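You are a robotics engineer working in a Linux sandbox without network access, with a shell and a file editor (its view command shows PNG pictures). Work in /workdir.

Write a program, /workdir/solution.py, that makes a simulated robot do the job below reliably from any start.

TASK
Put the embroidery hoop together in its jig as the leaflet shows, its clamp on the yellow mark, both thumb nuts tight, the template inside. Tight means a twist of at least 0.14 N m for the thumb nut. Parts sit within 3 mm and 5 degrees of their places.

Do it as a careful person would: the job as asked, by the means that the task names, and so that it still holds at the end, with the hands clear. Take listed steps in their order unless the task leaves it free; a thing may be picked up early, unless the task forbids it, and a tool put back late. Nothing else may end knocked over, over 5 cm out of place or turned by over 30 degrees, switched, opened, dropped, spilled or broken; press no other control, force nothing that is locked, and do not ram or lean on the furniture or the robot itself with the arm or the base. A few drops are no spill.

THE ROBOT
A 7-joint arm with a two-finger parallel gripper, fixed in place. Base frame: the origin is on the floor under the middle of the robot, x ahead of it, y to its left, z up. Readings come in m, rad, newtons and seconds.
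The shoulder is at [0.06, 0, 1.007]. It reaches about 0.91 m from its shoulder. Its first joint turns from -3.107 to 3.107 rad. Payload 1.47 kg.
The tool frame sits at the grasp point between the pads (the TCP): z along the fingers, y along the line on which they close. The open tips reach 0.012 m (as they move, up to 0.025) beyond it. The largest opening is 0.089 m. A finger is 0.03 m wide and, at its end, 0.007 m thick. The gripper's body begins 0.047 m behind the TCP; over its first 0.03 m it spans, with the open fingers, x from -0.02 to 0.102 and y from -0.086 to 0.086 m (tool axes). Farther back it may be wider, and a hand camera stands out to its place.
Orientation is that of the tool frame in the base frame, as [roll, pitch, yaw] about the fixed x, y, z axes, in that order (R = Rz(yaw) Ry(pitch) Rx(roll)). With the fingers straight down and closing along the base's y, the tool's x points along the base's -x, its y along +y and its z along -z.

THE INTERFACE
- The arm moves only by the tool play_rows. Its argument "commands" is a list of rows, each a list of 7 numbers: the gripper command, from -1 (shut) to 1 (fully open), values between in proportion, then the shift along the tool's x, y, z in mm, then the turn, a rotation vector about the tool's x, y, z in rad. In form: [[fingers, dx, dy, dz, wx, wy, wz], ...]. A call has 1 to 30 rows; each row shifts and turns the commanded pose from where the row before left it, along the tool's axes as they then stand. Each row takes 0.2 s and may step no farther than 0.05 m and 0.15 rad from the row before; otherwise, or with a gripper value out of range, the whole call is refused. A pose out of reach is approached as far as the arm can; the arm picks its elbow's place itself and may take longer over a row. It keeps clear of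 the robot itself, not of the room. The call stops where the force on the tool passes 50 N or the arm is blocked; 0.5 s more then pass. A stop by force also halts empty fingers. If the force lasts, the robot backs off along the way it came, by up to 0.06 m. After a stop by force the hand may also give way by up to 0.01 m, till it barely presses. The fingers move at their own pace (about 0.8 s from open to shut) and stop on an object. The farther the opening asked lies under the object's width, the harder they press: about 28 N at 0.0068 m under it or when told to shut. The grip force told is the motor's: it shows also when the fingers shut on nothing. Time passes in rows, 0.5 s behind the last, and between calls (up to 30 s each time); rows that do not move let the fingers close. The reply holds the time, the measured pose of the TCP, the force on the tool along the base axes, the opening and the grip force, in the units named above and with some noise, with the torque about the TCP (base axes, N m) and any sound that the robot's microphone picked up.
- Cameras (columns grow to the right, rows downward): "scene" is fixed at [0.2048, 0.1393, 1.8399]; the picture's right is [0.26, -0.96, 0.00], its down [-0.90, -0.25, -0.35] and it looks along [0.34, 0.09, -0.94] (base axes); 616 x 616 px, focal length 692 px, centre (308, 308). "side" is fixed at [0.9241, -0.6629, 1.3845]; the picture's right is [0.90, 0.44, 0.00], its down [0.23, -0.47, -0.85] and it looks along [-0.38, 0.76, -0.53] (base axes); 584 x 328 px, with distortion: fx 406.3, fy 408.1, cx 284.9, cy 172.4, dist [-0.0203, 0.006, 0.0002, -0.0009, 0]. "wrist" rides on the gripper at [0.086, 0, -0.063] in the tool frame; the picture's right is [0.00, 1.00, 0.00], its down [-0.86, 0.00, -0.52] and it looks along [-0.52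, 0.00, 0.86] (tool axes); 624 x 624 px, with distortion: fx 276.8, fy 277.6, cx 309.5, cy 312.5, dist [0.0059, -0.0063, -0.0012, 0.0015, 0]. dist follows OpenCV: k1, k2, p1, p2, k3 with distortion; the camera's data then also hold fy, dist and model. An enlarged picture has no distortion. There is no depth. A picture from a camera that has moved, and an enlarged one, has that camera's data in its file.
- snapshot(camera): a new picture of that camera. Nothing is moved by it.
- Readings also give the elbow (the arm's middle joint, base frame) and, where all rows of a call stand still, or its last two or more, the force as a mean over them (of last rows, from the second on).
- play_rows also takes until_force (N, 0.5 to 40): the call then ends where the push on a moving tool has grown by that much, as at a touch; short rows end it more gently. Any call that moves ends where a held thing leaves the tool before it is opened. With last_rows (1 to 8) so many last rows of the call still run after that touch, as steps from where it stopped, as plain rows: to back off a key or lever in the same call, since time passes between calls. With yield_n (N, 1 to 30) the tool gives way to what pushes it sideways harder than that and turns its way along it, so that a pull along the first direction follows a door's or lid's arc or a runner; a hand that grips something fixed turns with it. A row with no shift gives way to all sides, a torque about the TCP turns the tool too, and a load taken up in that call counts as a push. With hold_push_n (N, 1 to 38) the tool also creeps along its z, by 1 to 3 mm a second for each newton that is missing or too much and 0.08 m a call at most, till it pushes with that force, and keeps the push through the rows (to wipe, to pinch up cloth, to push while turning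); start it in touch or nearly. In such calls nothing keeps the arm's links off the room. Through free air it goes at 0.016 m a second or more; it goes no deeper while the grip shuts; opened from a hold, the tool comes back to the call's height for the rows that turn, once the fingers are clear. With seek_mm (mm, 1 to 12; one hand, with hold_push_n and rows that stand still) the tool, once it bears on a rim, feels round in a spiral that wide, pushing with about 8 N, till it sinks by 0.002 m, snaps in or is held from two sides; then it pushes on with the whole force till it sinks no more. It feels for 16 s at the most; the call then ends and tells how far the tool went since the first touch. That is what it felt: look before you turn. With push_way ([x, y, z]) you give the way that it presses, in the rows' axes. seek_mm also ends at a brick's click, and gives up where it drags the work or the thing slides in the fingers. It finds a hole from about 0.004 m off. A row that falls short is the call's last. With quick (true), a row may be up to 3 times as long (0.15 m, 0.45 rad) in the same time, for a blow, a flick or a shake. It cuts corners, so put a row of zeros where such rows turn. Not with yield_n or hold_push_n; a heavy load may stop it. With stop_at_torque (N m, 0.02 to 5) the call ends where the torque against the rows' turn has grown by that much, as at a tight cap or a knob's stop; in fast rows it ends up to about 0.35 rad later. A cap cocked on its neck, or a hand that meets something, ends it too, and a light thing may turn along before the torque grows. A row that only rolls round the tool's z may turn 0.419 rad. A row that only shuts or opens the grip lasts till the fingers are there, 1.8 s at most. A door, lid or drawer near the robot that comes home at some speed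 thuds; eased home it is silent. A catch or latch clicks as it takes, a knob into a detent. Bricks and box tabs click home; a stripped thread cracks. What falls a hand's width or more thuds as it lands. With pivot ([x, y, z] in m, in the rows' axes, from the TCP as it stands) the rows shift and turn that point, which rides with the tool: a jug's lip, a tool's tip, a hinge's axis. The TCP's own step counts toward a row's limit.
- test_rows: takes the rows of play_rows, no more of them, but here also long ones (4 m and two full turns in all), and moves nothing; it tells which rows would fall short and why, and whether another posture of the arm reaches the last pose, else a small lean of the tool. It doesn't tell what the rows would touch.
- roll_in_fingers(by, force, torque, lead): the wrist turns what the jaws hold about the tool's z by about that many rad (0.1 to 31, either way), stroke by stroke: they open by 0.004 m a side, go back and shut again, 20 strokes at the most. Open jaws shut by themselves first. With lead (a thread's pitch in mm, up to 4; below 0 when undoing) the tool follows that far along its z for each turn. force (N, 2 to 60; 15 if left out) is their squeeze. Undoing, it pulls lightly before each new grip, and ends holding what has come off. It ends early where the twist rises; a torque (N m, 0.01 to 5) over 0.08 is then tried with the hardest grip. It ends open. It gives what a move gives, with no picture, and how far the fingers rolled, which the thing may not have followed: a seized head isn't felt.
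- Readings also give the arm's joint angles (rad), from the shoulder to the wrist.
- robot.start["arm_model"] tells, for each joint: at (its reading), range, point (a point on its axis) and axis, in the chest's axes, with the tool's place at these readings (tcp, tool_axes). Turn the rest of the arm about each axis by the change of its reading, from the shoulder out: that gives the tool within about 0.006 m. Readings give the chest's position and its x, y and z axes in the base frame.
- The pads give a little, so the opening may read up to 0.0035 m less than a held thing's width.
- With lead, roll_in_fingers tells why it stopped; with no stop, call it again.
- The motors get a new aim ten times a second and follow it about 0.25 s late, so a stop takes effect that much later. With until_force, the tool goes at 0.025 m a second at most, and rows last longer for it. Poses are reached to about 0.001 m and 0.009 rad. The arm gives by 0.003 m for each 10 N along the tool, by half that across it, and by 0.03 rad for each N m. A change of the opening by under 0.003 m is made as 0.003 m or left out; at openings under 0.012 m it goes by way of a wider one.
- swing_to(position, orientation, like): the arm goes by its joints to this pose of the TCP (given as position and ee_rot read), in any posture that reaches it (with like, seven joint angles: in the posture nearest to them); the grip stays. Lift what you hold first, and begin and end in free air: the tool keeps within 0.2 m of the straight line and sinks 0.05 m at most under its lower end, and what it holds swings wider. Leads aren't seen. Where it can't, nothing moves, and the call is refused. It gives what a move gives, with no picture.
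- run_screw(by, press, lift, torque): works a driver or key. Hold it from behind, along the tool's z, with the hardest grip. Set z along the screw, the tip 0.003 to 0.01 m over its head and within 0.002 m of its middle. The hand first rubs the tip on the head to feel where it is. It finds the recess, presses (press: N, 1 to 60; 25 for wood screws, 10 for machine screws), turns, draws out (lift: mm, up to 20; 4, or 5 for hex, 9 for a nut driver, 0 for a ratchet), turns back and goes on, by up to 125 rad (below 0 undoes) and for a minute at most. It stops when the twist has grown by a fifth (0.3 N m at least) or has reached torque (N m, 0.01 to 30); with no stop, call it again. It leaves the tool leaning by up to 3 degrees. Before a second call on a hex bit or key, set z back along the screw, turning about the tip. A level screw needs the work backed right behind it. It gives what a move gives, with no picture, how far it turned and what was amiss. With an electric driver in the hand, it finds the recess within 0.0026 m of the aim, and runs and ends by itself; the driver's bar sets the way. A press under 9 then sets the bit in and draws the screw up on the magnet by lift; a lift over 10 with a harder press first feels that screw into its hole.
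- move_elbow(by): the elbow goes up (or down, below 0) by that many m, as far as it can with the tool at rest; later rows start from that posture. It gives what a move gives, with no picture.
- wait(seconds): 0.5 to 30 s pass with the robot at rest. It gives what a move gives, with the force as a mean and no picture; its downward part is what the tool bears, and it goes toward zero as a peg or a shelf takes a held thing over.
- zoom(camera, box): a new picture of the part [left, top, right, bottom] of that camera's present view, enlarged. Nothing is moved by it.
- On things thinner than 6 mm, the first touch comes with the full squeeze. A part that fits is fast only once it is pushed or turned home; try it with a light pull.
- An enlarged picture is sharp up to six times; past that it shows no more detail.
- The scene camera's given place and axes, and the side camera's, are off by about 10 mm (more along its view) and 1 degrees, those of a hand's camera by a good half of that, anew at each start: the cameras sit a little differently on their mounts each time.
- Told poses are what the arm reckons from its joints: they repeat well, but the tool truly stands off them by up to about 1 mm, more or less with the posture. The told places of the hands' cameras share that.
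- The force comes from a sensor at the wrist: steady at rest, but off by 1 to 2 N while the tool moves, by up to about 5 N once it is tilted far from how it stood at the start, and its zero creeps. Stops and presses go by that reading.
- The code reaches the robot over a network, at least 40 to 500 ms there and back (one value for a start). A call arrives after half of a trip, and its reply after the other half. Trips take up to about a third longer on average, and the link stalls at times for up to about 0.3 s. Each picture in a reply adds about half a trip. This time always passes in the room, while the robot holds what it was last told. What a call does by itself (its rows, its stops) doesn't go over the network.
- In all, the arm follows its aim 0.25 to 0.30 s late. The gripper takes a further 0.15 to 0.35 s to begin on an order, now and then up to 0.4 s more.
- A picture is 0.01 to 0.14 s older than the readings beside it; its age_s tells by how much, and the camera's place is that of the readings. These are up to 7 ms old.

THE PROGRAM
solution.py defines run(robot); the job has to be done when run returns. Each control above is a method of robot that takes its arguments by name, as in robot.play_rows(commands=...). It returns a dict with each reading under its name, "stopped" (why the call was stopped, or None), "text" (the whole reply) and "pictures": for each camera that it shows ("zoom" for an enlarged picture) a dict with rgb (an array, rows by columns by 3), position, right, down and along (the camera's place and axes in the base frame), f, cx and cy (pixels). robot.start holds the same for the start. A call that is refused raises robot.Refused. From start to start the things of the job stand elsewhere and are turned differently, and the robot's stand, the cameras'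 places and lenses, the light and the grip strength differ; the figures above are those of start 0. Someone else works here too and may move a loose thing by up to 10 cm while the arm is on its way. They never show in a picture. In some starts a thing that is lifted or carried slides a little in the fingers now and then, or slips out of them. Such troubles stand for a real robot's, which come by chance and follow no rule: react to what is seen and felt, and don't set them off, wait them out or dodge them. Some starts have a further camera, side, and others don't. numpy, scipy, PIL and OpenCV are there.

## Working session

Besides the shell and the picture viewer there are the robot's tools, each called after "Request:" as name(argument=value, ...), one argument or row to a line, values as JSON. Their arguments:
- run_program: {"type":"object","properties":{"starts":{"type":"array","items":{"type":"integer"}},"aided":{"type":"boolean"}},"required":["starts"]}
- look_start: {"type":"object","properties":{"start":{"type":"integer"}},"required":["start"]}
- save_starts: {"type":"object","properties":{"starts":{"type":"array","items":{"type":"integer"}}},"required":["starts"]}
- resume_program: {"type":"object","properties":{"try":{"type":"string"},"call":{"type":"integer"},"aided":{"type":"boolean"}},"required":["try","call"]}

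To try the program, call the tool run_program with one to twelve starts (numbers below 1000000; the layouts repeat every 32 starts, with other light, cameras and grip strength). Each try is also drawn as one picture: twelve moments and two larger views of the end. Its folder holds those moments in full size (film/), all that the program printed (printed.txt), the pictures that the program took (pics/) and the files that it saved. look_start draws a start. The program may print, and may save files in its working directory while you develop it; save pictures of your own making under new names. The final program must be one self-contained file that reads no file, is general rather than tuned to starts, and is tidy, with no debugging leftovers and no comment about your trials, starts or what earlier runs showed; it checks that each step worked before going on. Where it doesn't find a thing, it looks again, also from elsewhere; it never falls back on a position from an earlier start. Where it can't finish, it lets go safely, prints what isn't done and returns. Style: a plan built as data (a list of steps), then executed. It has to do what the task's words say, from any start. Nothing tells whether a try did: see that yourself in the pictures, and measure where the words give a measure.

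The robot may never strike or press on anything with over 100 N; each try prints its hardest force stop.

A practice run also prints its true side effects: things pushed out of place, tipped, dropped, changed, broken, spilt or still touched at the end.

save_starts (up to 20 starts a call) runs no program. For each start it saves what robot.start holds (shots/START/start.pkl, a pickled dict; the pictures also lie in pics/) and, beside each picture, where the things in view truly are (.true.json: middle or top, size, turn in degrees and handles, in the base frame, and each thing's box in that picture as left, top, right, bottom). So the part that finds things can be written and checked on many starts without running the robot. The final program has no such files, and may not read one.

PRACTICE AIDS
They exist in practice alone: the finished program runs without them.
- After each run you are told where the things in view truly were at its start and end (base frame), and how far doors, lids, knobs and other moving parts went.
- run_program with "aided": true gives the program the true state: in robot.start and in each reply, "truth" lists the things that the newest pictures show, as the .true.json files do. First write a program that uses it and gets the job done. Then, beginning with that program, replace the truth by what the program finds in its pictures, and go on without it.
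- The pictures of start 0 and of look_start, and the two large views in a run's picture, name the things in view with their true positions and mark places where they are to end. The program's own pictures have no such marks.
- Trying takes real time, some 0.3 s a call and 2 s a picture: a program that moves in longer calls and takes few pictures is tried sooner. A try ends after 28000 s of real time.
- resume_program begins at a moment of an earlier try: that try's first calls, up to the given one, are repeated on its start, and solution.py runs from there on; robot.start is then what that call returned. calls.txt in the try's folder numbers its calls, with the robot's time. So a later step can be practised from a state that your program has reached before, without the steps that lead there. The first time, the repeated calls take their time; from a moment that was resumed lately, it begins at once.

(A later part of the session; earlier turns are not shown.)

```bash
cd /workdir && cat src/a_geom.py src/b_solids.py src/c_parts.py
```

```text
import itertools

import cv2
import numpy as np
from scipy import ndimage
from scipy.optimize import least_squares
from scipy.spatial.transform import Rotation

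MM = 0.001
UP = np.array([0.0, 0.0, 1.0])


# ---------------------------------------------------------------- poses (4 x 4)

def pose(position=(0, 0, 0), turn=(0, 0, 0)):
    """A pose from a position and a rotation vector or matrix."""
    T = np.eye(4)
    turn = np.asarray(turn, float)
    T[:3, :3] = turn if turn.ndim == 2 else Rotation.from_rotvec(turn).as_matrix()
    T[:3, 3] = position
    return T


def shift(x=0.0, y=0.0, z=0.0):
    return pose((x, y, z))


def spin(angle):
    return pose(turn=(0, 0, angle))


def inv(T):
    return pose(-T[:3, :3].T @ T[:3, 3], T[:3, :3].T)


def apply(T, points):
    return np.asarray(points, float) @ T[:3, :3].T + T[:3, 3]


def rotvec(T):
    return Rotation.from_matrix(T[:3, :3]).as_rotvec()


def heading(T):
    return float(np.arctan2(T[1, 0], T[0, 0]))


def tilt(T):
    return float(np.arccos(np.clip(T[2, 2], -1, 1)))


def level(T):
    return shift(*T[:3, 3]) @ spin(heading(T))


def wrap(angle):
    return (angle + np.pi) % (2 * np.pi) - np.pi


def norm(v):
    return float(np.linalg.norm(v))


def unit(v):
    return v / np.maximum(np.linalg.norm(v, axis=-1, keepdims=True), 1e-12)


def apart(A, B):
    """Distance and angle between two poses."""
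    return norm(A[:3, 3] - B[:3, 3]), norm(rotvec(inv(A) @ B))


# ---------------------------------------------------------------- solids
# A solid gives its edges as seen from an eye (points, tangents, whether they lie
# on its outline, whether they face the eye) and tells which lines of sight it cuts.

SKIN = 0.2 * MM


def slab(origin, way, low, high):
    way = np.where(np.abs(way) < 1e-12, 1e-12, way)
    a, b = (low - origin) / way, (high - origin) / way
    return np.minimum(a, b), np.maximum(a, b)


class Box:
    def __init__(self, x, y, z, pitch=3.0, drawn=True):
        self.low, self.high = np.sort(np.array([x, y, z], float) * MM, axis=1).T
        self.drawn = drawn
        points, tangents, first, second = [], [], [], []
        axes = np.eye(3)
        for k in range(3):
            i, j = (k + 1) % 3, (k + 2) % 3
            length = self.high[k] - self.low[k]
            n = int(round(length / (pitch * MM))) if drawn else 0
            for si, sj, step in itertools.product((-1, 1), (-1, 1), range(n)):
                p = np.empty(3)
                p[k] = self.low[k] + length * (step + 0.5) / n
                p[i] = self.high[i] if si > 0 else self.low[i]
                p[j] = self.high[j] if sj > 0 else self.low[j]
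                points.append(p)
                tangents.append(axes[k])
                first.append(si * axes[i])
                second.append(sj * axes[j])
        self.rims = [np.reshape(v, (-1, 3)) for v in (points, tangents, first, second)]

    def edges(self, eye):
        return facing(*self.rims, eye)

    def cuts(self, points, eye):
        near, far = slab(points, eye - points, self.low + SKIN, self.high - SKIN)
        return np.maximum(near.max(1), 0) < np.minimum(far.min(1), 1)

    def gap(self, points):
        out = np.maximum(self.low - points, points - self.high)
        return np.linalg.norm(np.maximum(out, 0), axis=1) + np.minimum(out.max(1), 0)


class Lathe:
    """A turned solid about a vertical axis; its profile of (radius, height) runs
    outward along the bottom, up the outside and back in along the top."""

    def __init__(self, x, y, profile, count=24, drawn=True):
        self.axis = np.array([x, y, 0.0]) * MM
        self.profile = np.array(profile, float) * MM
        self.drawn = drawn
        along = unit(np.roll(self.profile, -1, axis=0) - self.profile)
        self.normals = np.c_[along[:, 1], -along[:, 0]]
        self.bore = self.profile[:, 0].min()
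        angles = (np.arange(count) + 0.5) * 2 * np.pi / count
        out = np.c_[np.cos(angles), np.sin(angles), np.zeros(count)]
        rims = [(self.axis + r * out + z * UP, np.cross(UP, out),
                 self.normals[k - 1, 0] * out + self.normals[k - 1, 1] * UP,
                 self.normals[k, 0] * out + self.normals[k, 1] * UP)
                for k, (r, z) in enumerate(self.profile) if r > 0]
        self.rims = [np.concatenate(v) for v in zip(*rims)]
        self.walls = [(self.profile[k], self.profile[k + 1], self.normals[k])
                      for k in range(len(self.profile) - 1) if self.normals[k, 0] > 0.1]

    def edges(self, eye):
        found = [facing(*self.rims, eye)]
        to = eye - self.axis
        for (r0, z0), (r1, z1), (nr, nz) in self.walls:
            c = (r0 - nz * (to[2] - z0) / nr) / max(np.hypot(to[0], to[1]), 1e-9)
            n = int((z1 - z0) / (2.1 * MM))
            for side in (-1, 1) if n else ():
                a = np.arctan2(to[1], to[0]) + side * np.arccos(np.clip(c, -1, 1))
                out = np.array([np.cos(a), np.sin(a), 0.0])
                line = (r1 - r0) * out + (z1 - z0) * UP
                points = self.axis + r0 * out + z0 * UP + np.outer((np.arange(n) + 0.5) / n, line)
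                found.append((points, np.tile(unit(line), (n, 1)), np.ones(n, bool), np.full(n, abs(c) < 1)))
        return [np.concatenate(v) for v in zip(*found)]

    def cuts(self, points, eye):
        o, d = points - self.axis, eye - points
        hit = np.zeros(len(points), bool)
        for (r0, z0), (r1, z1), _ in self.walls:
            near, far = slab(o[:, 2], d[:, 2], z0 + SKIN / 2, z1 - SKIN / 2)
            near, far = np.maximum(near, 0), np.minimum(far, 1)
            closest = -(o[:, :2] * d[:, :2]).sum(1) / np.maximum((d[:, :2] ** 2).sum(1), 1e-12)
            inside = beyond_bore = False
            for t in (near, far, np.clip(closest, near, far)):
                p = o + t[:, None] * d
                r = np.hypot(p[:, 0], p[:, 1])
                inside = inside | (r < r0 + (r1 - r0) * (p[:, 2] - z0) / (z1 - z0) - SKIN)
                beyond_bore = beyond_bore | (r > self.bore + SKIN) | (self.bore == 0)
            hit |= (near < far) & inside & beyond_bore
        return hit

    def gap(self, points):
        o = points - self.axis
        r = np.hypot(o[:, 0], o[:, 1])
        radial = r - self.profile[:, 0].max()
        if self.bore > 0:
            radial = np.maximum(radial, self.bore - r)
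        out = np.c_[radial, np.maximum(self.profile[:, 1].min() - o[:, 2], o[:, 2] - self.profile[:, 1].max())]
        return np.linalg.norm(np.maximum(out, 0), axis=1) + np.minimum(out.max(1), 0)


class Trace:
    """A line through the given points (mm) that shows as an edge, on a face with the given normal."""
    drawn = True

    def __init__(self, corners, pitch=2.0, face=UP):
        corners = np.array(corners, float) * MM
        pieces = []
        for a, b in zip(corners[:-1], corners[1:]):
            n = max(1, int(round(norm(b - a) / (pitch * MM))))
            pieces.append((a + np.outer((np.arange(n) + 0.5) / n, b - a), np.tile(unit(b - a), (n, 1))))
        self.points, self.tangents = (np.concatenate(v) for v in zip(*pieces))
        self.face = np.array(face, float)

    def edges(self, eye):
        return self.points, self.tangents, np.ones(len(self.points), bool), (eye - self.points) @ self.face > 0

    def cuts(self, points, eye):
        return np.zeros(len(points), bool)

    def gap(self, points):
        return np.full(len(points), np.inf)


class Placed:
    """A solid in another pose."""

    def __init__(self, solid, T):
        self.solid, self.pose, self.back, self.drawn = solid, T, inv(T), solid.drawn

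    def edges(self, eye):
        points, tangents, outline, front = self.solid.edges(apply(self.back, eye))
        return apply(self.pose, points), tangents @ self.pose[:3, :3].T, outline, front

    def cuts(self, points, eye):
        return self.solid.cuts(apply(self.back, points), apply(self.back, eye))

    def gap(self, points):
        return self.solid.gap(apply(self.back, points))


def facing(points, tangents, first, second, eye):
    to = eye - points
    a, b = (first * to).sum(1) > 0, (second * to).sum(1) > 0
    return points, tangents, a ^ b, a | b


def peg(x, y, z0, z1, radius, chamfer, inset, **how):
    return Lathe(x, y, [(0, z0), (radius, z0), (radius, z1 - chamfer), (radius - inset, z1), (0, z1)], **how)


def circle(x, y, z, radius, count=16, **how):
    angles = np.linspace(0, 2 * np.pi, count + 1)
    reach = radius / np.cos(np.pi / count)
    return Trace(np.c_[x + reach * np.cos(angles), y + reach * np.sin(angles), np.full(count + 1, z)], pitch=99, **how)


def rectangle(x, y, z, **how):
    return Trace([(x[i], y[j], z) for i, j in ((0, 0), (1, 0), (1, 1), (0, 1), (0, 0))], **how)


def gaps(points, bodies):
    """How far each point lies from the nearest of the bodies."""
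    least = np.full(len(points), np.inf)
    for solids, T in bodies:
        local = apply(inv(T), points)
        for solid in solids:
            least = np.minimum(least, solid.gap(local))
    return least


def hidden(points, eye, bodies):
    """Which of the points (base frame) the bodies, pairs of solids and a pose, hide from the eye."""
    hit = np.zeros(len(points), bool)
    for solids, T in bodies:
        back = inv(T)
        local, local_eye = apply(back, points), apply(back, eye)
        for solid in solids:
            hit |= solid.cuts(local, local_eye)
    return hit


# ---------------------------------------------------------------- the hand (tool frame)

FULL_OPENING = 0.0888
FINGER_HALF = 15.5 * MM


def tip_reach(opening):
    """How far the finger tips stand beyond the TCP."""
    return float(np.interp(opening, [0, 0.008, 0.022, 0.045, 0.067, 0.089],
                           [0.0240, 0.0244, 0.0250, 0.0231, 0.0192, 0.0120]))


def hand_solids(opening):
    """What the hand hides from its camera."""
    tip, half = tip_reach(opening) / MM, opening / 2 / MM
    solids = [Box((-40, 24), (-50, 50), (-110, -44), drawn=False)]
    for s in (1, -1):
        solids += [Box((-16, 16), (s * (half - 0.6), s * (half + 8)), (tip - 60, tip + 0.6), drawn=False),
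                   Box((-16, 16), (s * half, s * (half + 14)), (tip - 60, tip - 15), drawn=False),
                   Box((-19, 21), (s * (half + 1), s * (half + 24)), (-90, tip - 35), drawn=False),
                   Box((-19, 21), (s * (half + 1), s * 85), (-90, tip - 48), drawn=False)]
    return solids


def pad_outlines(opening):
    """The lower and the far edge of both pads of the wide open hand."""
    half = opening / 2 / MM
    return [Trace(line, pitch=0.7, face=(0, -s, 0)) for s in (1, -1)
            for line in ([(-11.5, s * half, 10.5), (11.5, s * half, 10.5)],
                         [(-14.3, s * half, 7.5), (-14.3, s * half, -20)])]


def finger_points(opening):
    tip, half = tip_reach(opening), opening / 2
    rows = [(0, 0), (0, 0.0035), (0, 0.007), (0.009, 0), (0.009, 0.007), (0.017, 0.013), (0.035, 0.02)]
    return np.array([(x, s * (half + out), tip - back) for x in np.linspace(-FINGER_HALF, FINGER_HALF, 7)
                     for s in (1, -1) for back, out in rows])


BODY_POINTS = np.array([(x, y, z) for z in (-0.047, -0.08) for x in (-0.04, 0.0, 0.04) for y in (-0.086, 0, 0.086)]
                       + [(x, y, z) for z in (-0.047, -0.08) for x in (0.075, 0.105) for y in (-0.03, 0.03)]
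                       + [(0.08 * np.cos(a), 0.08 * np.sin(a), z) for z in (-0.14, -0.2, -0.26)
                          for a in np.arange(8) * np.pi / 4])


def hand_points(opening):
    return np.r_[finger_points(opening), BODY_POINTS]


# ---------------------------------------------------------------- the parts (sizes in mm)
# The jig's frame lies in the middle of its top, x along it and the yellow mark at -y.
# A part's frame lies in its underside.

BOARD_Z = -16 * MM
TABLE_Z = -22 * MM
REST_Z = -1.2 * MM
EAR_TOP = 17.3
ARM_THICKNESS = 2.9
STUD_X = 74.0
STUD_TOP = 29.4
NUT_HEIGHT = 15.6
CORNERS = list(itertools.product((1, -1), (1, -1)))

JIG_BASE = [Box((-160, 160), (-95, 95), (-16, 0), drawn=False),
            Box((-34, 34), (-99, -95), (-13.5, 0), drawn=False),
            rectangle((-34, 34), (-93.1, -66), 0.1, pitch=3)]
JIG_PINS = ([Box((s * 122.2, s * 137.8), (-11.8, 11.8), (0, EAR_TOP)) for s in (1, -1)]
            + [peg(s * 52.6, t * 52.6, 0, 9.35, 5, 2.35, 1.93, count=12) for s, t in CORNERS]
            + [peg(s * 92, t * 21.9, 0, 17.35, 5, 2.35, 1.93, count=12) for s, t in CORNERS])
MARK = [Box((-37, 37), (-101, -63), (-16, 0.1), drawn=False)]
BOARD = [Box((-360, 360), (-268, 332), (-22, -16), drawn=False),
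         Box((-900, 900), (-310, 500), (-60, -22), drawn=False)]
ARM_REST = ([Box((175, 295), (-225, -115), (-16, -12), drawn=False)]
            + [Box((x, x + 8), (-220, -120), (-12, -1.2), drawn=False) for x in (200.6, 260.6)])
LEAFLET = [Box((-215, 215), (130 + 0.35 * h, 330), (h - 16, h + 14), drawn=False) for h in range(0, 270, 30)]
BESIDE_BOARD = [Box((-900, -412), (-310, -80), (-22, 75), drawn=False),
                Box((-900, -423), (-80, 500), (-22, 56), drawn=False),
                Box((540, 900), (-310, 500), (-22, 250), drawn=False)]


def pinch(x, y, tip_z, closing, width, lean=0.0):
    """The tool's pose that takes a part at (x, y), closing along the given heading and
    leaning about that line, with the lowest corner of the tips at tip_z (all in mm)."""
    along = np.array([np.cos(closing), np.sin(closing), 0.0])
    axes = pose(turn=np.c_[np.cross(along, -UP), along, -UP]) @ pose(turn=(0, lean, 0))
    middle = np.array([x, y, tip_z]) * MM + UP * (FINGER_HALF - 0.001) * abs(np.sin(lean))
    return shift(*middle) @ axes @ shift(z=-tip_reach(width * MM))


class Grasp:
    def __init__(self, x, y, tip_z, closing, width, lean=0.0, cost=0.0, play=11.0):
        self.pose = pinch(x, y, tip_z, closing, width, lean)
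        self.width = width * MM
        self.opening = (width + play) * MM
        self.lean = lean
        self.cost = cost + 4 * abs(lean)


def wall_grasps(radius, width, tip_z, angles, lean=0.0, cost=lambda a: 0.0):
    """Grasps across a ring's wall; a leaning finger is slid along so that it bears about the chosen point."""
    slide = np.sin(lean) * 12.0
    return [Grasp(radius * np.cos(a) - s * slide * np.sin(a), radius * np.sin(a) + s * slide * np.cos(a),
                  tip_z, a + (s < 0) * np.pi, width, lean, cost(a), play=13.0)
            for a in np.radians(angles) for s in (1, -1)]


def round_grasps(tip_z, width, leans):
    return [Grasp(0, 0, tip_z, a, width, lean, cost=3.0 * bool(lean), play=14.0)
            for lean in leans for a in np.radians(np.arange(0, 360, 30 if lean else 15))]


class Part:
    """period: the turn after which it looks the same (0 if round); face: the height of its
    broad top (mm); colour: the name of its colour; extent: its x and y range and height (mm)."""

    def __init__(self, name, solids, period, face, colour, extent, grasps=()):
        self.name, self.solids, self.period = name, solids, period
        self.face, self.colour, self.grasps = face * MM, colour, grasps
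        x, y, height = extent
        self.corners = np.array(list(itertools.product(x, y, (0, height)))) * MM
        self.middle = self.corners.mean(0)
        self.radius = max(np.abs(x).max(), np.abs(y).max()) * MM
        self.points = np.concatenate([s.edges(UP)[0] for s in solids if s.drawn])[::3]


JIG = Part("jig", JIG_BASE + JIG_PINS, period=2 * np.pi, face=0, colour=None, extent=((-160, 160), (-95, 95), 17))

OUTER = Part(
    "outer ring",
    [Lathe(0, 0, [(60.7, 0.4), (68.55, 0.4), (68.55, 10.8), (60.7, 10.8)], count=90)]
    + [solid for s in (1, -1) for solid in (
        Box((s * 2.2, s * 13.8), (-82.6, -67.5), (0.4, 10.8), pitch=1.5),
        Placed(Lathe(0, 0, [(0, 13.8), (4, 13.8), (4, 24), (0, 24)], count=12),
               pose((0, -76.8 * MM, 5.5 * MM), (0, s * np.pi / 2, 0))))],
    period=2 * np.pi, face=10.8, colour="pale", extent=((-69, 69), (-83, 69), 11),
    grasps=wall_grasps(70.6, 23.5, 1.5, [-90])
    + wall_grasps(63.6, 9.5, 1.5, [-10, 0, 10, 20, 70, 90, 110, 160, 170, 180, 190], cost=lambda a: 1.0)
    + [grasp for lean in (0, 0.3, 0.6) for tip_z in (1.5, 4.5)
       for grasp in wall_grasps(63.6, 9.5, tip_z, range(-40, 221, 20), lean, lambda a: 2 + tip_z / 2)])
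CLAMP_COLOURS = [("pale", 1.0, (4, 8, 12), (-72, -76, -80), 10.8), ("pale", -1.0, (16, 18), (-72, -76, -80), 9.0),
                 ("pale", -0.3, (0,), (-72, -76, -80), 10.8), ("brass", 0.7, (16, 19, 22), (-75, -77, -79), 9.0)]

INNER = Part(
    "inner ring",
    [Lathe(0, 0, [(52.9, 0), (58.85, 0), (60, 1.4), (60, EAR_TOP), (52.9, EAR_TOP)], count=90)]
    + [solid for s in (1, -1) for solid in (
        Box((s * 57, s * 99.8), (-15.8, 15.8), (11.6, EAR_TOP), pitch=2),
        peg(s * STUD_X, 0, EAR_TOP, STUD_TOP, 2.4, 2.1, 0.9, count=12),
        peg(s * 92, 0, EAR_TOP, 22.9, 2.5, 3.3, 1.0, count=12))],
    period=np.pi, face=EAR_TOP, colour="green", extent=((-100, 100), (-60, 60), STUD_TOP),
    grasps=[grasp for lean in (0, 0.15, 0.3, 0.45, 0.6, 0.75, 0.9, 1.05, -0.15, -0.3)
            for grasp in wall_grasps(55.5, 8.5, 6.0, range(-140, -39, 10), lean, lambda a: 0.5 * np.cos(a) ** 2)]
    + wall_grasps(55.5, 8.5, 11.5, range(-130, -49, 20), cost=lambda a: 6))

ARM = Part(
    "hoop arm",
    [Box((-11, 77), (-16, 16), (0, ARM_THICKNESS), drawn=False),
     Box((74.2, 77), (-16, 16), (0, 15.6), drawn=False),
     Trace([(x, y, ARM_THICKNESS) for x, y in ((74, 16.05), (-11, 16.05), (-11, -16.05), (74, -16.05))], pitch=1.5),
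     Trace([(-11, 16, 0.25), (-11, -16, 0.25)], pitch=1.5, face=(-1, 0, 0)),
     rectangle((74.2, 77), (-16, 16), 15.6),
     circle(0, 0, ARM_THICKNESS, 3.0, 24), circle(18, 0, ARM_THICKNESS, 3.0, 24)],
    period=2 * np.pi, face=ARM_THICKNESS, colour="pale", extent=((-11, 77), (-16, 16), 16),
    grasps=[Grasp(x, 0, tip_z, s * np.pi / 2, 32, lean, cost + (s < 0), play=10.0)
            for x, tip_z, cost in ((41, -7.5, 0), (66, 1.0, 3)) for s in (1, -1)
            for lean in (0, 0.1, -0.1, 0.2, -0.2, 0.3, -0.3)]
    + [Grasp(75.5, 0, 4.5, closing, 3, lean, cost=6.0, play=14.0)
       for closing in (0, np.pi) for lean in (0, 0.15, -0.15, 0.3, -0.3)])

NUT = Part(
    "thumb nut", [peg(0, 0, 0, NUT_HEIGHT, 11, 3.3, 1.95, count=48)],
    period=0, face=NUT_HEIGHT - 3, colour="brass", extent=((-11, 11), (-11, 11), NUT_HEIGHT),
    grasps=round_grasps(2.0, 22, (0, 0.3, 0.6)))

TEMPLATE = Part(
    "template",
    [Lathe(0, 0, [(0, 0), (52, 0), (52, 2.4), (0, 2.4)], drawn=False), circle(0, 0, 2.4, 52, 96),
     peg(0, 0, 2.4, 28.2, 8, 1.0, 1.0)],
    period=0, face=2.4, colour="pale", extent=((-52, 52), (-52, 52), 28.2),
    grasps=round_grasps(7.0, 16, (0, 0.3, 0.6)))
```

```bash
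cd /workdir && cat src/d_vision.py
```

```text
# ---------------------------------------------------------------- seeing

def camera_pose(picture):
    u, _, vt = np.linalg.svd(np.c_[picture["right"], picture["down"], picture["along"]])
    return pose(picture["position"], u @ vt)


class View:
    """An undistorted picture and its camera's pose; a wrist picture also knows the tool and the hand."""

    def __init__(self, picture, camera, tool=None, opening=None, gains=1.0):
        self.rgb, self.f = np.ascontiguousarray(picture["rgb"]), float(picture["f"])
        self.centre = np.array([picture["cx"], picture["cy"]], float) - 0.5
        if picture.get("dist") is not None:
            lens = np.array([[self.f, 0, self.centre[0]], [0, picture["fy"], self.centre[1]], [0, 0, 1]])
            ideal = np.array([[self.f, 0, self.centre[0]], [0, self.f, self.centre[1]], [0, 0, 1]])
            self.rgb = cv2.undistort(self.rgb, lens, np.array(picture["dist"], float), None, ideal)
        self.size = np.array(self.rgb.shape[1::-1])
        self.smooth = cv2.GaussianBlur(self.rgb.astype(np.float32), (0, 0), 0.8)
        self.camera, self.tool, self.opening, self.gains = camera, tool, opening, gains
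        self.hand = [] if tool is None else [(hand_solids(opening), tool)]
        self.maps = {}

    @property
    def eye(self):
        return self.camera[:3, 3]

    def project(self, points):
        local = apply(inv(self.camera), points)
        depth = np.maximum(local[:, 2], 1e-4)
        return local[:, :2] / depth[:, None] * self.f + self.centre, depth

    def shows(self, points, others=(), hand=True):
        pixels, _ = self.project(points)
        seen = ((pixels > 5) & (pixels < self.size - 6)).all(1)
        seen[seen] = ~hidden(points[seen], self.eye, list(others) + (self.hand if hand else []))
        return seen

    def meets(self, point, height):
        """Where the line of sight through a point crosses a level."""
        way = point - self.eye
        return self.eye + way * (height - self.eye[2]) / way[2]

    def read(self, name, pixels, blur=0.5):
        """Values at some pixels of a colour's map or of the map of edges, spread over so many pixels."""
        blur = 2 ** (np.round(2 * np.log2(np.clip(blur, 0.5, 16))) / 2)
        if name not in self.maps:
            self.maps[name] = edge_map(self.smooth) if name == "edges" else colour_map(self.smooth * self.gains, name)
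        if (name, blur) not in self.maps:
            self.maps[name, blur] = cv2.GaussianBlur(self.maps[name], (0, 0), blur)
        at = np.clip(pixels + 0.5, 0, self.size - 1).astype(np.int32)
        return self.maps[name, blur][at[..., 1], at[..., 0]]


def edge_map(image):
    """Products of the colour gradients, which tell where edges are and how they run."""
    gx, gy = (cv2.Sobel(image, cv2.CV_32F, *d, scale=1 / 8) for d in ((1, 0), (0, 1)))
    products = np.dstack([(gx * gx).sum(2), (gx * gy).sum(2), (gy * gy).sum(2)])
    return products / (products[..., :1] + products[..., 2:] + 40.0)


def colour_map(image, name):
    """How well each pixel has the named colour, from 0 to 1."""
    r, g, b = np.moveaxis(image, -1, 0)
    warmth = ((r + g) / 2 - b) / ((r + g) / 2 + b + 10)
    if name == "green":
        value = ((g - r) / (g + r + 10) - 0.06) / 0.12
    elif name == "brass":
        value = np.minimum((warmth - 0.32) / 0.14, (g / (r + 1) - 0.45) / 0.1)
    else:
        grey = np.minimum((0.135 - warmth) / 0.07, (0.16 - np.abs(g - r) / (g + r + 10)) / 0.08)
        value = np.minimum(grey, (b - 50) / 25)
    return np.clip(value, 0, 1).astype(np.float32)


class Edges:
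    """The edges of a body that a view should show, and how they move in it."""

    def __init__(self, view, solids, T, others=(), hand=True):
        drawn = [s for s in solids if s.drawn]
        eye = apply(inv(T), view.eye)
        points, tangents, outline, front = (np.concatenate(v) for v in zip(*(s.edges(eye) for s in drawn)))
        world = apply(T, points)
        self.body, self.whole = (solids, T), int((front & outline).sum())
        front[front] = view.shows(world[front], [(solids, T), *others], hand)
        self.view, self.points = view, world[front]
        self.outline = outline[front] & ~hidden(self.points, 2 * self.points - view.eye, [(drawn, T)])
        self.pixels, depth = view.project(self.points)
        self.along = unit(view.project(apply(T, points[front] + 1e-4 * tangents[front]))[0] - self.pixels)
        self.across = np.c_[-self.along[:, 1], self.along[:, 0]]
        self.pixel_size = depth / view.f
        self.gain = np.c_[self.across, -(self.across * (self.pixels - view.centre)).sum(1) / view.f]

    def inward(self):
        """For each point, the way across its edge that leads from the background onto the body (or zero)."""
        aside = MM * self.across @ self.view.camera[:3, :2].T
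        ends = [2 * (self.points + side * aside) - self.view.eye for side in (1, -1)]
        here, there = (hidden(end, self.view.eye, [self.body]).astype(float) for end in ends)
        return self.across * (here - there)[:, None]

    def measure(self, reach):
        """Offsets (m) to the edges found within reach, and how clear these are (0 to 1)."""
        if not len(self.points):
            return np.zeros(0), np.zeros(0)
        span = int(max(2, reach / np.median(self.pixel_size))) + 1
        steps = np.arange(-span - 1, span + 2)
        profile = 0
        for side in (-1, 0, 1):
            at = (self.pixels + side * self.along)[:, None] + steps[None, :, None] * self.across[:, None]
            at = at.astype(np.float32)
            profile = profile + cv2.remap(self.view.smooth, at[..., 0], at[..., 1], cv2.INTER_LINEAR,
                                          borderMode=cv2.BORDER_REPLICATE) / 3
        slope = np.linalg.norm(profile[:, 2:] - profile[:, :-2], axis=2) / 2
        peaks = (slope[:, 1:-1] >= slope[:, 2:]) & (slope[:, 1:-1] > slope[:, :-2]) & (slope[:, 1:-1] > 2.0)
        merit = peaks * np.minimum(slope[:, 1:-1], 12 + 0.1 * slope[:, 1:-1]) * np.exp(-1.1 * (steps[2:-2] / span) ** 2)
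        rows, best = np.arange(len(merit)), merit.argmax(1) + 1
        a, b, c = (slope[rows, best + k] for k in (-1, 0, 1))
        offset = steps[1:-1][best] + np.clip(0.5 * (a - c) / np.minimum(a - 2 * b + c, -1e-6), -0.5, 0.5)
        return offset * self.pixel_size, np.where(merit.max(1) > 0, np.clip(b / 9, 0, 1), 0)

    def weighted(self, reach):
        offset, clear = self.measure(reach)
        scale = np.maximum(reach / 3.5, 0.4 * self.pixel_size)
        return offset, clear * np.where(self.outline, 1.0, 0.6) / (1 + (offset / scale) ** 2) / (0.3 * MM) ** 2

    def by_body(self, pivot):
        gain = self.gain @ self.view.camera[:3, :3].T
        return np.c_[gain, np.cross(self.points - pivot, gain)]

    def by_camera(self):
        return -np.c_[self.gain, np.cross(apply(inv(self.view.camera), self.points), self.gain)]


def nudged(T, step, pivot):
    return shift(*(pivot + step[:3])) @ pose(turn=step[3:]) @ shift(*-pivot) @ T


def region(shifts, turns, frame=np.eye(4)):
    """The half axes of a region of poses: shifts along and turns about the axes of a frame."""
    return np.diag(np.r_[shifts, turns]) @ np.kron(np.eye(2), frame[:3, :3].T)


class Probe:
    """Points on a body's outline in a view, for rating many poses near a first one."""

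    def __init__(self, view, part, T, others, centre):
        edges = Edges(view, part.solids, T, others)
        keep = np.flatnonzero(edges.outline)[::1 + edges.outline.sum() // 150]
        self.view, self.colour, self.centre = view, part.colour, centre
        self.arms, self.inward, self.gain = edges.points[keep] - centre, edges.inward()[keep], edges.by_body(centre)[keep]
        x, y = edges.across[keep].T
        self.form = np.c_[x * x - 0.3, 2 * x * y, y * y - 0.3].astype(np.float32)
        self.pixel_size = view.project(centre[None])[1][0] / view.f

    def rate(self, steps, spans):
        """How well the outline, moved by each step, lies on edges and round the body's colour."""
        blur = 0.13 * np.sqrt(np.mean((self.gain @ spans.T) ** 2, axis=0).sum()) / self.pixel_size
        moved = self.arms @ Rotation.from_rotvec(-steps[:, 3:]).as_matrix() + (self.centre + steps[:, :3])[:, None]
        pixels = self.view.project(moved.reshape(-1, 3))[0].reshape(len(steps), -1, 2)
        score = (self.view.read("edges", pixels, min(blur, 6)) * self.form).sum(2)
        if self.colour:
            offset = max(1.2 * MM / self.pixel_size, 1.5)
            score += self.view.read(self.colour, pixels + offset * self.inward, blur)
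            score -= self.view.read(self.colour, pixels - (offset + blur) * self.inward, blur)
        return score.sum(1) / max(len(self.arms), 40)


def search(views, part, T, spans, others=(), pivot=None, tries=1200):
    """The pose in a region round T that suits the views best, sought from coarse to fine, and its rating."""
    random, pivot = np.random.default_rng(0), part.middle if pivot is None else pivot
    rating = 0.0
    for shares in ((1.0, 0.55, 0.3), (0.2, 0.08)):
        centre, best = apply(T, pivot), np.zeros((1, 6))
        probes = [p for p in (Probe(view, part, T, others, centre) for view in views) if len(p.arms) >= 8]
        for share in shares if probes else ():
            steps = best[random.integers(len(best), size=tries)] + share * random.uniform(-1, 1, (tries, 6)) @ spans
            scores = sum(probe.rate(steps, share * spans) for probe in probes) / len(views)
            best, rating = steps[np.argsort(-scores)[:tries // 50]], scores.max()
        T = nudged(T, best[0], centre)
    return T, float(rating)


def fit(views, part, T, sigma, reach=2 * MM, others=(), pivot=None):
    """Moves a part until its edges lie on those of the views. sigma says how far it may be from
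    the given pose: level shift, height, tilt, turn. Returns the pose and its match (0 to 1)."""
    prior, pivot = T, part.middle if pivot is None else pivot
    stiffness = np.diag(1 / np.array(sigma, float)[[0, 0, 1, 2, 2, 3]] ** 2)
    if not part.period:
        stiffness[3:, 3:] = np.eye(3) / sigma[2] ** 2 + 1e8 * np.outer(T[:3, 2], T[:3, 2])
    while True:
        for _ in range(2):
            centre = apply(T, pivot)
            normal = stiffness.copy()
            right = stiffness @ np.r_[apply(prior, pivot) - centre, rotvec(prior @ inv(T))]
            for view in views:
                edges = Edges(view, part.solids, T, others)
                offset, weight = edges.weighted(reach)
                J = edges.by_body(centre)
                normal += J.T @ (J * weight[:, None])
                right += J.T @ (weight * offset)
            T = nudged(T, np.linalg.solve(normal, right), centre)
        if reach < 0.5 * MM:
            return T, match(views, part, T, others)
        reach *= 0.6


def match(views, part, T, others=()):
    """The share of a part's outline that the views show where it should be;
    less if little of it would show, or if it hasn't the part's colour."""
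    hits, tints, whole = [], [], 0
    for view in views:
        edges = Edges(view, part.solids, T, others)
        offset, clear = edges.measure(0.6 * MM)
        near = np.abs(offset) < np.maximum(0.3 * MM, 0.8 * edges.pixel_size)
        hits.append((near * np.minimum(clear * 2.5, 1))[edges.outline])
        whole += edges.whole
        if part.colour:
            inward = edges.inward() * np.maximum(1.5 * MM / edges.pixel_size, 2)[:, None]
            tints.append(view.read(part.colour, (edges.pixels + inward)[inward.any(1)]))
    hits = np.concatenate(hits)
    tint = np.concatenate(tints + [[0.0]]).mean() if part.colour else 1.0
    LAST[:] = len(hits) / max(whole, 1), tint  # DEV
    return float(hits.sum() / max(len(hits), 0.2 * whole, 20) * min(1.0, tint / 0.3))


def turned_to_clamp(views, T, others=(), span=np.pi):
    """The outer ring's pose, turned to where the views show its clamp, and how clearly they do (0 to 2)."""
    angles = np.arange(-span, span, 0.01)
    clearness = np.zeros((len(views), len(angles)))
    for k, view in enumerate(views):
        for colour, weight, xs, ys, z in CLAMP_COLOURS:
            spots = np.array([(s * x, y, z) for s in (1, -1) for x in xs for y in ys]) * MM
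            points = apply(T, (spots @ Rotation.from_rotvec(-np.outer(angles, UP)).as_matrix()).reshape(-1, 3))
            seen = view.shows(points, others)
            values = np.where(seen, view.read(colour, view.project(points)[0]), float(weight < 0))
            clearness[k] += weight * values.reshape(len(angles), -1).mean(1)
    clearness = ndimage.gaussian_filter1d(np.maximum(clearness, 0).sum(0), 1.5) / len(views)
    return T @ spin(angles[clearness.argmax()]), float(clearness.max())


def likeliest(fits, margin=0.04):
    """The best of some fits; a later one has to be better by the margin."""
    best = fits[0]
    for found in fits[1:]:
        best = found if found[1] > best[1] + margin else best
    return best


def locate(views, part, starts, spans, sigma, others=(), pivot=None, keep=1, tries=1200):
    """Searches round each of the starts and fits the most promising finds. Returns the best pose and its match."""
    finds = sorted((search(views, part, T, spans, others, pivot, tries) for T in starts), key=lambda f: -f[1])
    return likeliest([fit(views, part, T, sigma, 2 * MM, others, pivot) for T, _ in finds[:keep]], 0)


def refine_mount(views, jig, mount):
    """Fits the wrist camera's mount and the jig's pose together, to the jig and to the open pads."""
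    for reach in np.repeat([3.0, 2.0, 1.2, 0.8, 0.5], 2) * MM:
        normal = np.diag(np.r_[np.full(6, 1e2), np.full(3, 1e4), np.full(3, 1e3)])
        normal[3, 3] = normal[4, 4] = 1 / 0.0005 ** 2
        right = -normal[:, 3:5] @ rotvec(jig @ inv(level(jig)))[:2]
        for view in views:
            on_jig = Edges(view, JIG.solids, jig)
            on_pads = Edges(view, pad_outlines(view.opening), view.tool, hand=False)
            for edges, by_jig, share in ((on_jig, on_jig.by_body(jig[:3, 3]), 1.0),
                                         (on_pads, np.zeros((len(on_pads.points), 6)), 2.0)):
                offset, weight = edges.weighted(reach)
                J = np.c_[by_jig, edges.by_camera()]
                normal += share * J.T @ (J * weight[:, None])
                right += share * J.T @ (weight * offset)
        step = np.linalg.solve(normal, right)
        jig, mount = nudged(jig, step[:6], jig[:3, 3]), mount @ pose(step[6:9], step[9:])
        for view in views:
            view.camera = view.tool @ mount
    return jig, mount


def first_mount(views, sightings, mount):
    """The mount under which the jig's poses, as each view saw it, agree best."""
    relative = [inv(view.camera) @ T for view, T in zip(views, sightings)]

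    def misfit(x):
        jig, camera = level(sightings[0]) @ pose(x[:3], (0, 0, x[3])), mount @ pose(x[4:7], x[7:])
        errors = [inv(jig) @ view.tool @ camera @ seen for view, seen in zip(views, relative)]
        return np.concatenate([np.r_[e[:3, 3] / MM, rotvec(e) / 0.006] for e in errors] + [x[4:7] / 0.01, x[7:] / 0.012])

    x = least_squares(misfit, np.zeros(10), x_scale=0.01, loss="soft_l1").x
    return level(sightings[0]) @ pose(x[:3], (0, 0, x[3])), mount @ pose(x[4:7], x[7:])


CELL = 2.5 * MM
BOARD_COLOUR = np.array([150.0, 128.0, 90.0])


def from_above(view, frame, xs, ys, height, others=()):
    """The picture laid onto a level of a frame, the points of that grid and which of them it shows."""
    grid = np.stack(np.meshgrid(np.arange(*xs, CELL), np.arange(*ys, CELL), [height]), -1)[:, :, 0]
    points = apply(frame, grid.reshape(-1, 3))
    pixels = np.clip(view.project(points)[0], -9, 9999).reshape(*grid.shape[:2], 2).astype(np.float32)
    image = cv2.remap(view.smooth, pixels[..., 0], pixels[..., 1], cv2.INTER_LINEAR)
    return image, grid, view.shows(points, others).reshape(grid.shape[:2])


def white_balance(views, jig):
    """Gains that give the board its usual colour."""
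    patches = [from_above(view, jig, (-0.35, 0.35), (-0.26, 0.12), BOARD_Z, [(JIG.solids, jig)]) for view in views]
    gains = BOARD_COLOUR / np.median(np.concatenate([image[seen] for image, _, seen in patches]), axis=0)
    return (gains * np.clip(gains[1], 0.6, 1.7) / gains[1]).astype(np.float32)


def spot_jig(view, height):
    """Finds the jig by its yellow mark and its pins. Returns the pose and its match."""
    frame = shift(z=height)
    image, grid, seen = from_above(view, frame, (-0.1, 1.1), (-0.9, 0.9), 0.0)
    yellow = (colour_map(image, "brass") > 0.5) & (image[..., 1] > 0.7 * image[..., 0]) & seen
    labels, count = ndimage.label(ndimage.binary_opening(ndimage.binary_closing(yellow, iterations=1), iterations=2))
    best = (None, 0.0)
    for label in range(1, count + 1):
        patch = grid[labels == label][:, :2].astype(np.float32)
        (x, y), (a, b), angle = cv2.minAreaRect(patch)
        if not (0.05 < max(a, b) < 0.085 and 0.018 < min(a, b) < 0.055):
            continue
        mark = np.array([0, -0.083, 0])
        for flip, lift in itertools.product((0, np.pi), (0.0, 0.01, -0.01)):
            T = (shift(*view.meets(np.array([x, y, height]), height + lift))
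                 @ spin(np.radians(angle) + (b > a) * np.pi / 2 + flip) @ shift(*-mark))
            T, _ = search([view], JIG, T, region((0.009, 0.009, 0), (0, 0, 0.1)), pivot=mark, tries=600)
            found = fit([view], JIG, T, (0.01, 0.01, 0.015, 0.05), reach=4 * MM)
            best = max(best, found, key=lambda f: f[1])
    return best


def stencil(part, angle):
    """A mask that is positive on a part's top, negative around it, and sums to zero."""
    n = int(part.radius / CELL) + 6
    line = np.arange(-n, n + 1) * CELL
    grid = np.stack(np.meshgrid(line, line, [part.face - MM]), -1).reshape(-1, 3)
    gap = gaps(grid, [([s for s in part.solids if s.drawn or part in (ARM, TEMPLATE)], spin(angle))])
    inside = np.clip(0.5 - gap / CELL, 0, 1)
    around = (gap > 3 * MM) & (gap < 12 * MM)
    return (inside / inside.sum() - around / around.sum()).reshape(2 * n + 1, -1).astype(np.float32)


STENCILS = {}


def spot(view, part, jig, floor, known=()):
    """Places on a level where something of the part's colour and shape lies, other than the known bodies:
    pairs of a score and a pose."""
    image, grid, seen = from_above(view, jig, (-0.46, 0.52), (-0.35, 0.25), floor + part.face)
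    seen[seen] = ~hidden(2 * apply(jig, grid[seen]) - view.eye, view.eye, known)
    colour = np.where(seen, colour_map(image * view.gains, part.colour) - 0.5, 0).astype(np.float32)
    angles = np.arange(0, part.period, np.pi / 36) if part.period else np.zeros(1)
    if part not in STENCILS:
        STENCILS[part] = [stencil(part, a) for a in angles]
    scores = np.array([cv2.filter2D(colour, -1, k, borderType=cv2.BORDER_CONSTANT) for k in STENCILS[part]])
    found = []
    while len(found) < 4:
        k, row, column = np.unravel_index(scores.argmax(), scores.shape)
        if scores[k, row, column] < 0.2:
            break
        T = shift(*grid[row, column, :2], floor) @ spin(angles[k])
        found.append((float(scores[k, row, column]), jig @ T))
        for j, a in enumerate(angles):
            middles = grid[..., :2] + apply(spin(a), part.middle)[:2]
            scores[j][np.linalg.norm(middles - apply(T, part.middle)[:2], axis=2) < max(0.018, 0.45 * part.radius)] = 0
    return found
```

```bash
cd /workdir && cat src/e_arm.py
```

```text
# ---------------------------------------------------------------- moving

TWIST = 0.22
PITCH = 0.8 * MM


class Trouble(Exception):
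    """A step didn't go as it should."""


def reading_pose(reply):
    return pose(reply["position"], Rotation.from_euler("xyz", reply["ee_rot"]).as_matrix())


def between(A, B, share, turn=0.0):
    """A pose on the way from A to B that makes the given turn about the vertical."""
    rest = rotvec(inv(A) @ spin(-turn) @ B)
    axes = spin(turn * share) @ A @ pose(turn=rest * share)
    return pose(A[:3, 3] + share * (B[:3, 3] - A[:3, 3]), axes[:3, :3])


def downward(position, direction, lean=0.0):
    """The tool pointing down with its x (the camera's side) along a heading; a positive lean tips it toward its x."""
    return shift(*position) @ spin(direction) @ pose(turn=(np.pi, 0, 0)) @ pose(turn=(0, lean, 0))


class Kinematics:
    """Tells whether, and with which joint angles, the arm reaches a pose with its elbow up."""

    def __init__(self, start):
        model = start["arm_model"]
        chest = pose(start["chest position"], np.array(start["chest axes"], float).T)
        self.at, self.range = np.array(model["at"]), np.array(model["range"])
        self.points = apply(chest, model["point"])
        self.axes = unit(np.array(model["axis"]) @ chest[:3, :3].T)
        self.tool = chest @ pose(model["tcp"], Rotation.from_matrix(np.array(model["tool_axes"]).T).as_matrix())
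        self.shoulder = self.points[1]

    def forward(self, q):
        T, axes, points = np.eye(4), np.empty((7, 3)), np.empty((7, 3))
        for k, turn in enumerate(Rotation.from_rotvec(self.axes * (q - self.at)[:, None]).as_matrix()):
            axes[k], points[k] = T[:3, :3] @ self.axes[k], apply(T, self.points[k])
            T = T @ pose(self.points[k] - turn @ self.points[k], turn)
        T = T @ self.tool
        return T, np.r_[np.cross(axes, T[:3, 3] - points).T, axes.T]

    def bearing(self, T):
        return float(np.arctan2(*(T[:3, 3] - self.shoulder)[1::-1]))

    def roll(self, T):
        """About the last joint's angle: zero with the camera on the far side."""
        return wrap(self.bearing(T) - heading(T))

    def turn(self, A, B):
        """The turn about the vertical from A to B that keeps the last joint off its limit."""
        return wrap(self.bearing(B) - self.bearing(A)) - (self.roll(B) - self.roll(A))

    def solve(self, goal, spare=0.6):
        """Joint angles for a pose, or None; spare is the least angle of the elbow joint."""
        q = np.array([self.bearing(goal), 0.5, 0.0, 1.6, 0.0, 1.0, self.roll(goal)])
        free = [0, 1, 3, 4, 5, 6]
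        for _ in range(25):
            T, J = self.forward(q)
            error = np.r_[goal[:3, 3] - T[:3, 3], rotvec(goal @ inv(T))]
            if np.abs(error).max() < 2e-4:
                q[6] = wrap(q[6])
                return q if (np.abs(q - self.range.mean(1)) < np.ptp(self.range) / 2).all() and q[3] >= spare else None
            J = J[:, free]
            step = np.linalg.solve(J.T @ J + 1e-5 * np.eye(6), J.T @ error)
            q[free] += step * min(1.0, 0.5 / np.abs(step).max())
            q[3] = max(q[3], spare - 0.05)
        return None

    def within_reach(self, T):
        """The pose, drawn toward the shoulder as far as needed."""
        inward = unit((self.shoulder - T[:3, 3]) * [1, 1, 0])
        for distance in np.r_[0, 0.003 * 1.5 ** np.arange(12)]:
            drawn = shift(*inward * distance) @ T
            if self.solve(drawn) is not None:
                return drawn
        return T


class Arm:
    """The robot's controls, with the commanded pose kept track of."""

    def __init__(self, robot):
        self.robot, self.reply = robot, robot.start
        self.kinematics = Kinematics(robot.start)
        self.aim = self.pose
        self.fingers = 1.0
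        self.held_width = None
        self.told_mount = inv(self.pose) @ camera_pose(robot.start["pictures"]["wrist"])
        self.mount = self.told_mount
        self.lens = robot.start["pictures"]["wrist"]
        self.gains = np.ones(3, np.float32)

    @property
    def pose(self):
        return reading_pose(self.reply)

    @property
    def opening(self):
        return self.reply["width"]

    def call(self, control, **arguments):
        try:
            self.reply = getattr(self.robot, control)(**arguments)
        except self.robot.Refused as refusal:
            raise Trouble(f"{control} was refused: {refusal}") from refusal
        stopped = self.reply["stopped"]
        if self.held_width and (not self.grips(self.held_width) or "left the tool" in (stopped or "")):
            self.aim, self.held_width = self.pose, None
            raise Trouble("the part slipped out of the fingers")
        return stopped

    def grips(self, width):
        """Whether the fingers stand on something of about that width."""
        return max(width - 0.005, 0.3 * width) < self.opening < width + 0.003

    def play(self, poses, **options):
        """Goes through the poses, a row each. Returns why it stopped early, or None."""
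        for first in range(0, len(poses), 30):
            batch = poses[first:first + 30]
            steps = [inv(a) @ b for a, b in zip([self.aim] + batch, batch)]
            rows = [[self.fingers, *(s[:3, 3] / MM).tolist(), *rotvec(s).tolist()] for s in steps]
            stopped = self.call("play_rows", commands=rows, **options)
            start, self.aim = self.aim, batch[-1]
            if stopped:
                way = unit(self.aim[:3, 3] - start[:3, 3])
                straight = apart(start, self.aim)[1] < 0.005
                on_line = pose(start[:3, 3] + way * (way @ (self.pose[:3, 3] - start[:3, 3])), start[:3, :3])
                self.aim = on_line if straight and apart(on_line, self.pose)[0] < 2 * MM else self.pose
                return stopped
        return None

    def line(self, goal, turn=0.0, step=0.03, swivel=0.14):
        """Poses that lead to the goal, starting and ending gently."""
        distance = norm(goal[:3, 3] - self.aim[:3, 3])
        angle = abs(turn) + apart(spin(turn) @ self.aim, goal)[1]
        n = max(1, int(np.ceil(max(distance / step, angle / swivel))))
        speeds = np.r_[0.4, np.ones(n), 0.4] if n > 1 else np.ones(1)
        return [between(self.aim, goal, share, turn) for share in np.cumsum(speeds) / speeds.sum()]

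    def move(self, goal, turn=0.0, step=0.03):
        stopped = self.play(self.line(goal, turn, step))
        if stopped:
            raise Trouble(stopped)

    def feel(self, goal, force, step=0.004):
        """Moves toward the goal until it meets something. Tells whether it did."""
        return self.play(self.line(goal, step=step), until_force=force) is not None

    def settle(self, goal, point=(0, 0, 0), tolerance=0.4 * MM):
        """Moves to the goal and corrects until a point of the tool is there by the readings."""
        self.move(goal, step=0.012)
        for _ in range(5):
            error = apply(goal, point) - apply(self.pose, point)
            turn = rotvec(goal @ inv(self.pose))
            if norm(error[:2]) < tolerance and abs(error[2]) < 2 * tolerance and norm(turn) < 0.008:
                break
            self.move(nudged(self.aim, 0.7 * np.r_[error, turn * (norm(turn) > 0.004)], apply(self.aim, point)))
            self.aim = goal

    def swing(self, goal):
        """Goes by the joints to a pose, with the elbow up."""
        q = self.kinematics.solve(goal)
        stopped = self.call("swing_to", position=goal[:3, 3].tolist(), like=q.tolist(),
                            orientation=Rotation.from_matrix(goal[:3, :3]).as_euler("xyz").tolist())
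        self.aim = self.pose if stopped else goal
        if stopped:
            raise Trouble(stopped)

    def set_fingers(self, opening):
        self.held_width = None
        self.fingers = float(np.clip((opening - 0.0447) / 0.0441, -1, 1))

    def open_to(self, opening):
        self.set_fingers(opening)
        self.play([self.aim])
        if abs(self.opening - min(opening, FULL_OPENING)) > 0.003:
            self.play([self.aim] * 3)

    def shut(self):
        self.fingers = -1.0
        self.play([self.aim])
        self.play([self.aim] * 2)

    def screw(self, angle):
        """Rolls a nut between the fingers. Returns how far, and whether the twist that makes it tight was met."""
        self.held_width = None
        stopped = self.call("roll_in_fingers", by=angle, force=15, torque=TWIST, lead=np.copysign(PITCH / MM, angle))
        self.aim = self.pose
        self.set_fingers(self.opening)
        return abs(self.reply["fingers rolled"]), "torque asked" in (stopped or "")

    def wrist_view(self, picture):
        tool = pose(self.pose[:3, 3], (camera_pose(picture) @ inv(self.told_mount))[:3, :3])
        return View(picture, tool @ self.mount, tool, self.opening, self.gains)

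    def rest(self):
        self.call("wait", seconds=0.5)

    def snapshot(self):
        return self.wrist_view(self.robot.snapshot(camera="wrist")["pictures"]["wrist"])

    def zoom(self, points, margin=0.006):
        """An enlarged wrist picture of the points."""
        local = apply(inv(self.pose @ self.mount), points)
        depth = np.maximum(local[:, 2:], 0.02)
        size = self.lens["rgb"].shape[0]
        pixels = np.clip(local[:, :2] / depth * self.lens["f"] + [self.lens["cx"], self.lens["cy"]], 0, [size, 0.85 * size])
        half = np.clip(np.ptp(pixels, axis=0).max() / 2 + margin * self.lens["f"] / np.median(depth), size / 12, size / 2 - 1)
        middle = np.clip((pixels.min(0) + pixels.max(0)) / 2, half, size - half)
        box = [int(v) for v in (*(middle - half), *(middle + half))]
        return self.wrist_view(self.robot.zoom(camera="wrist", box=box)["pictures"]["zoom"])
```

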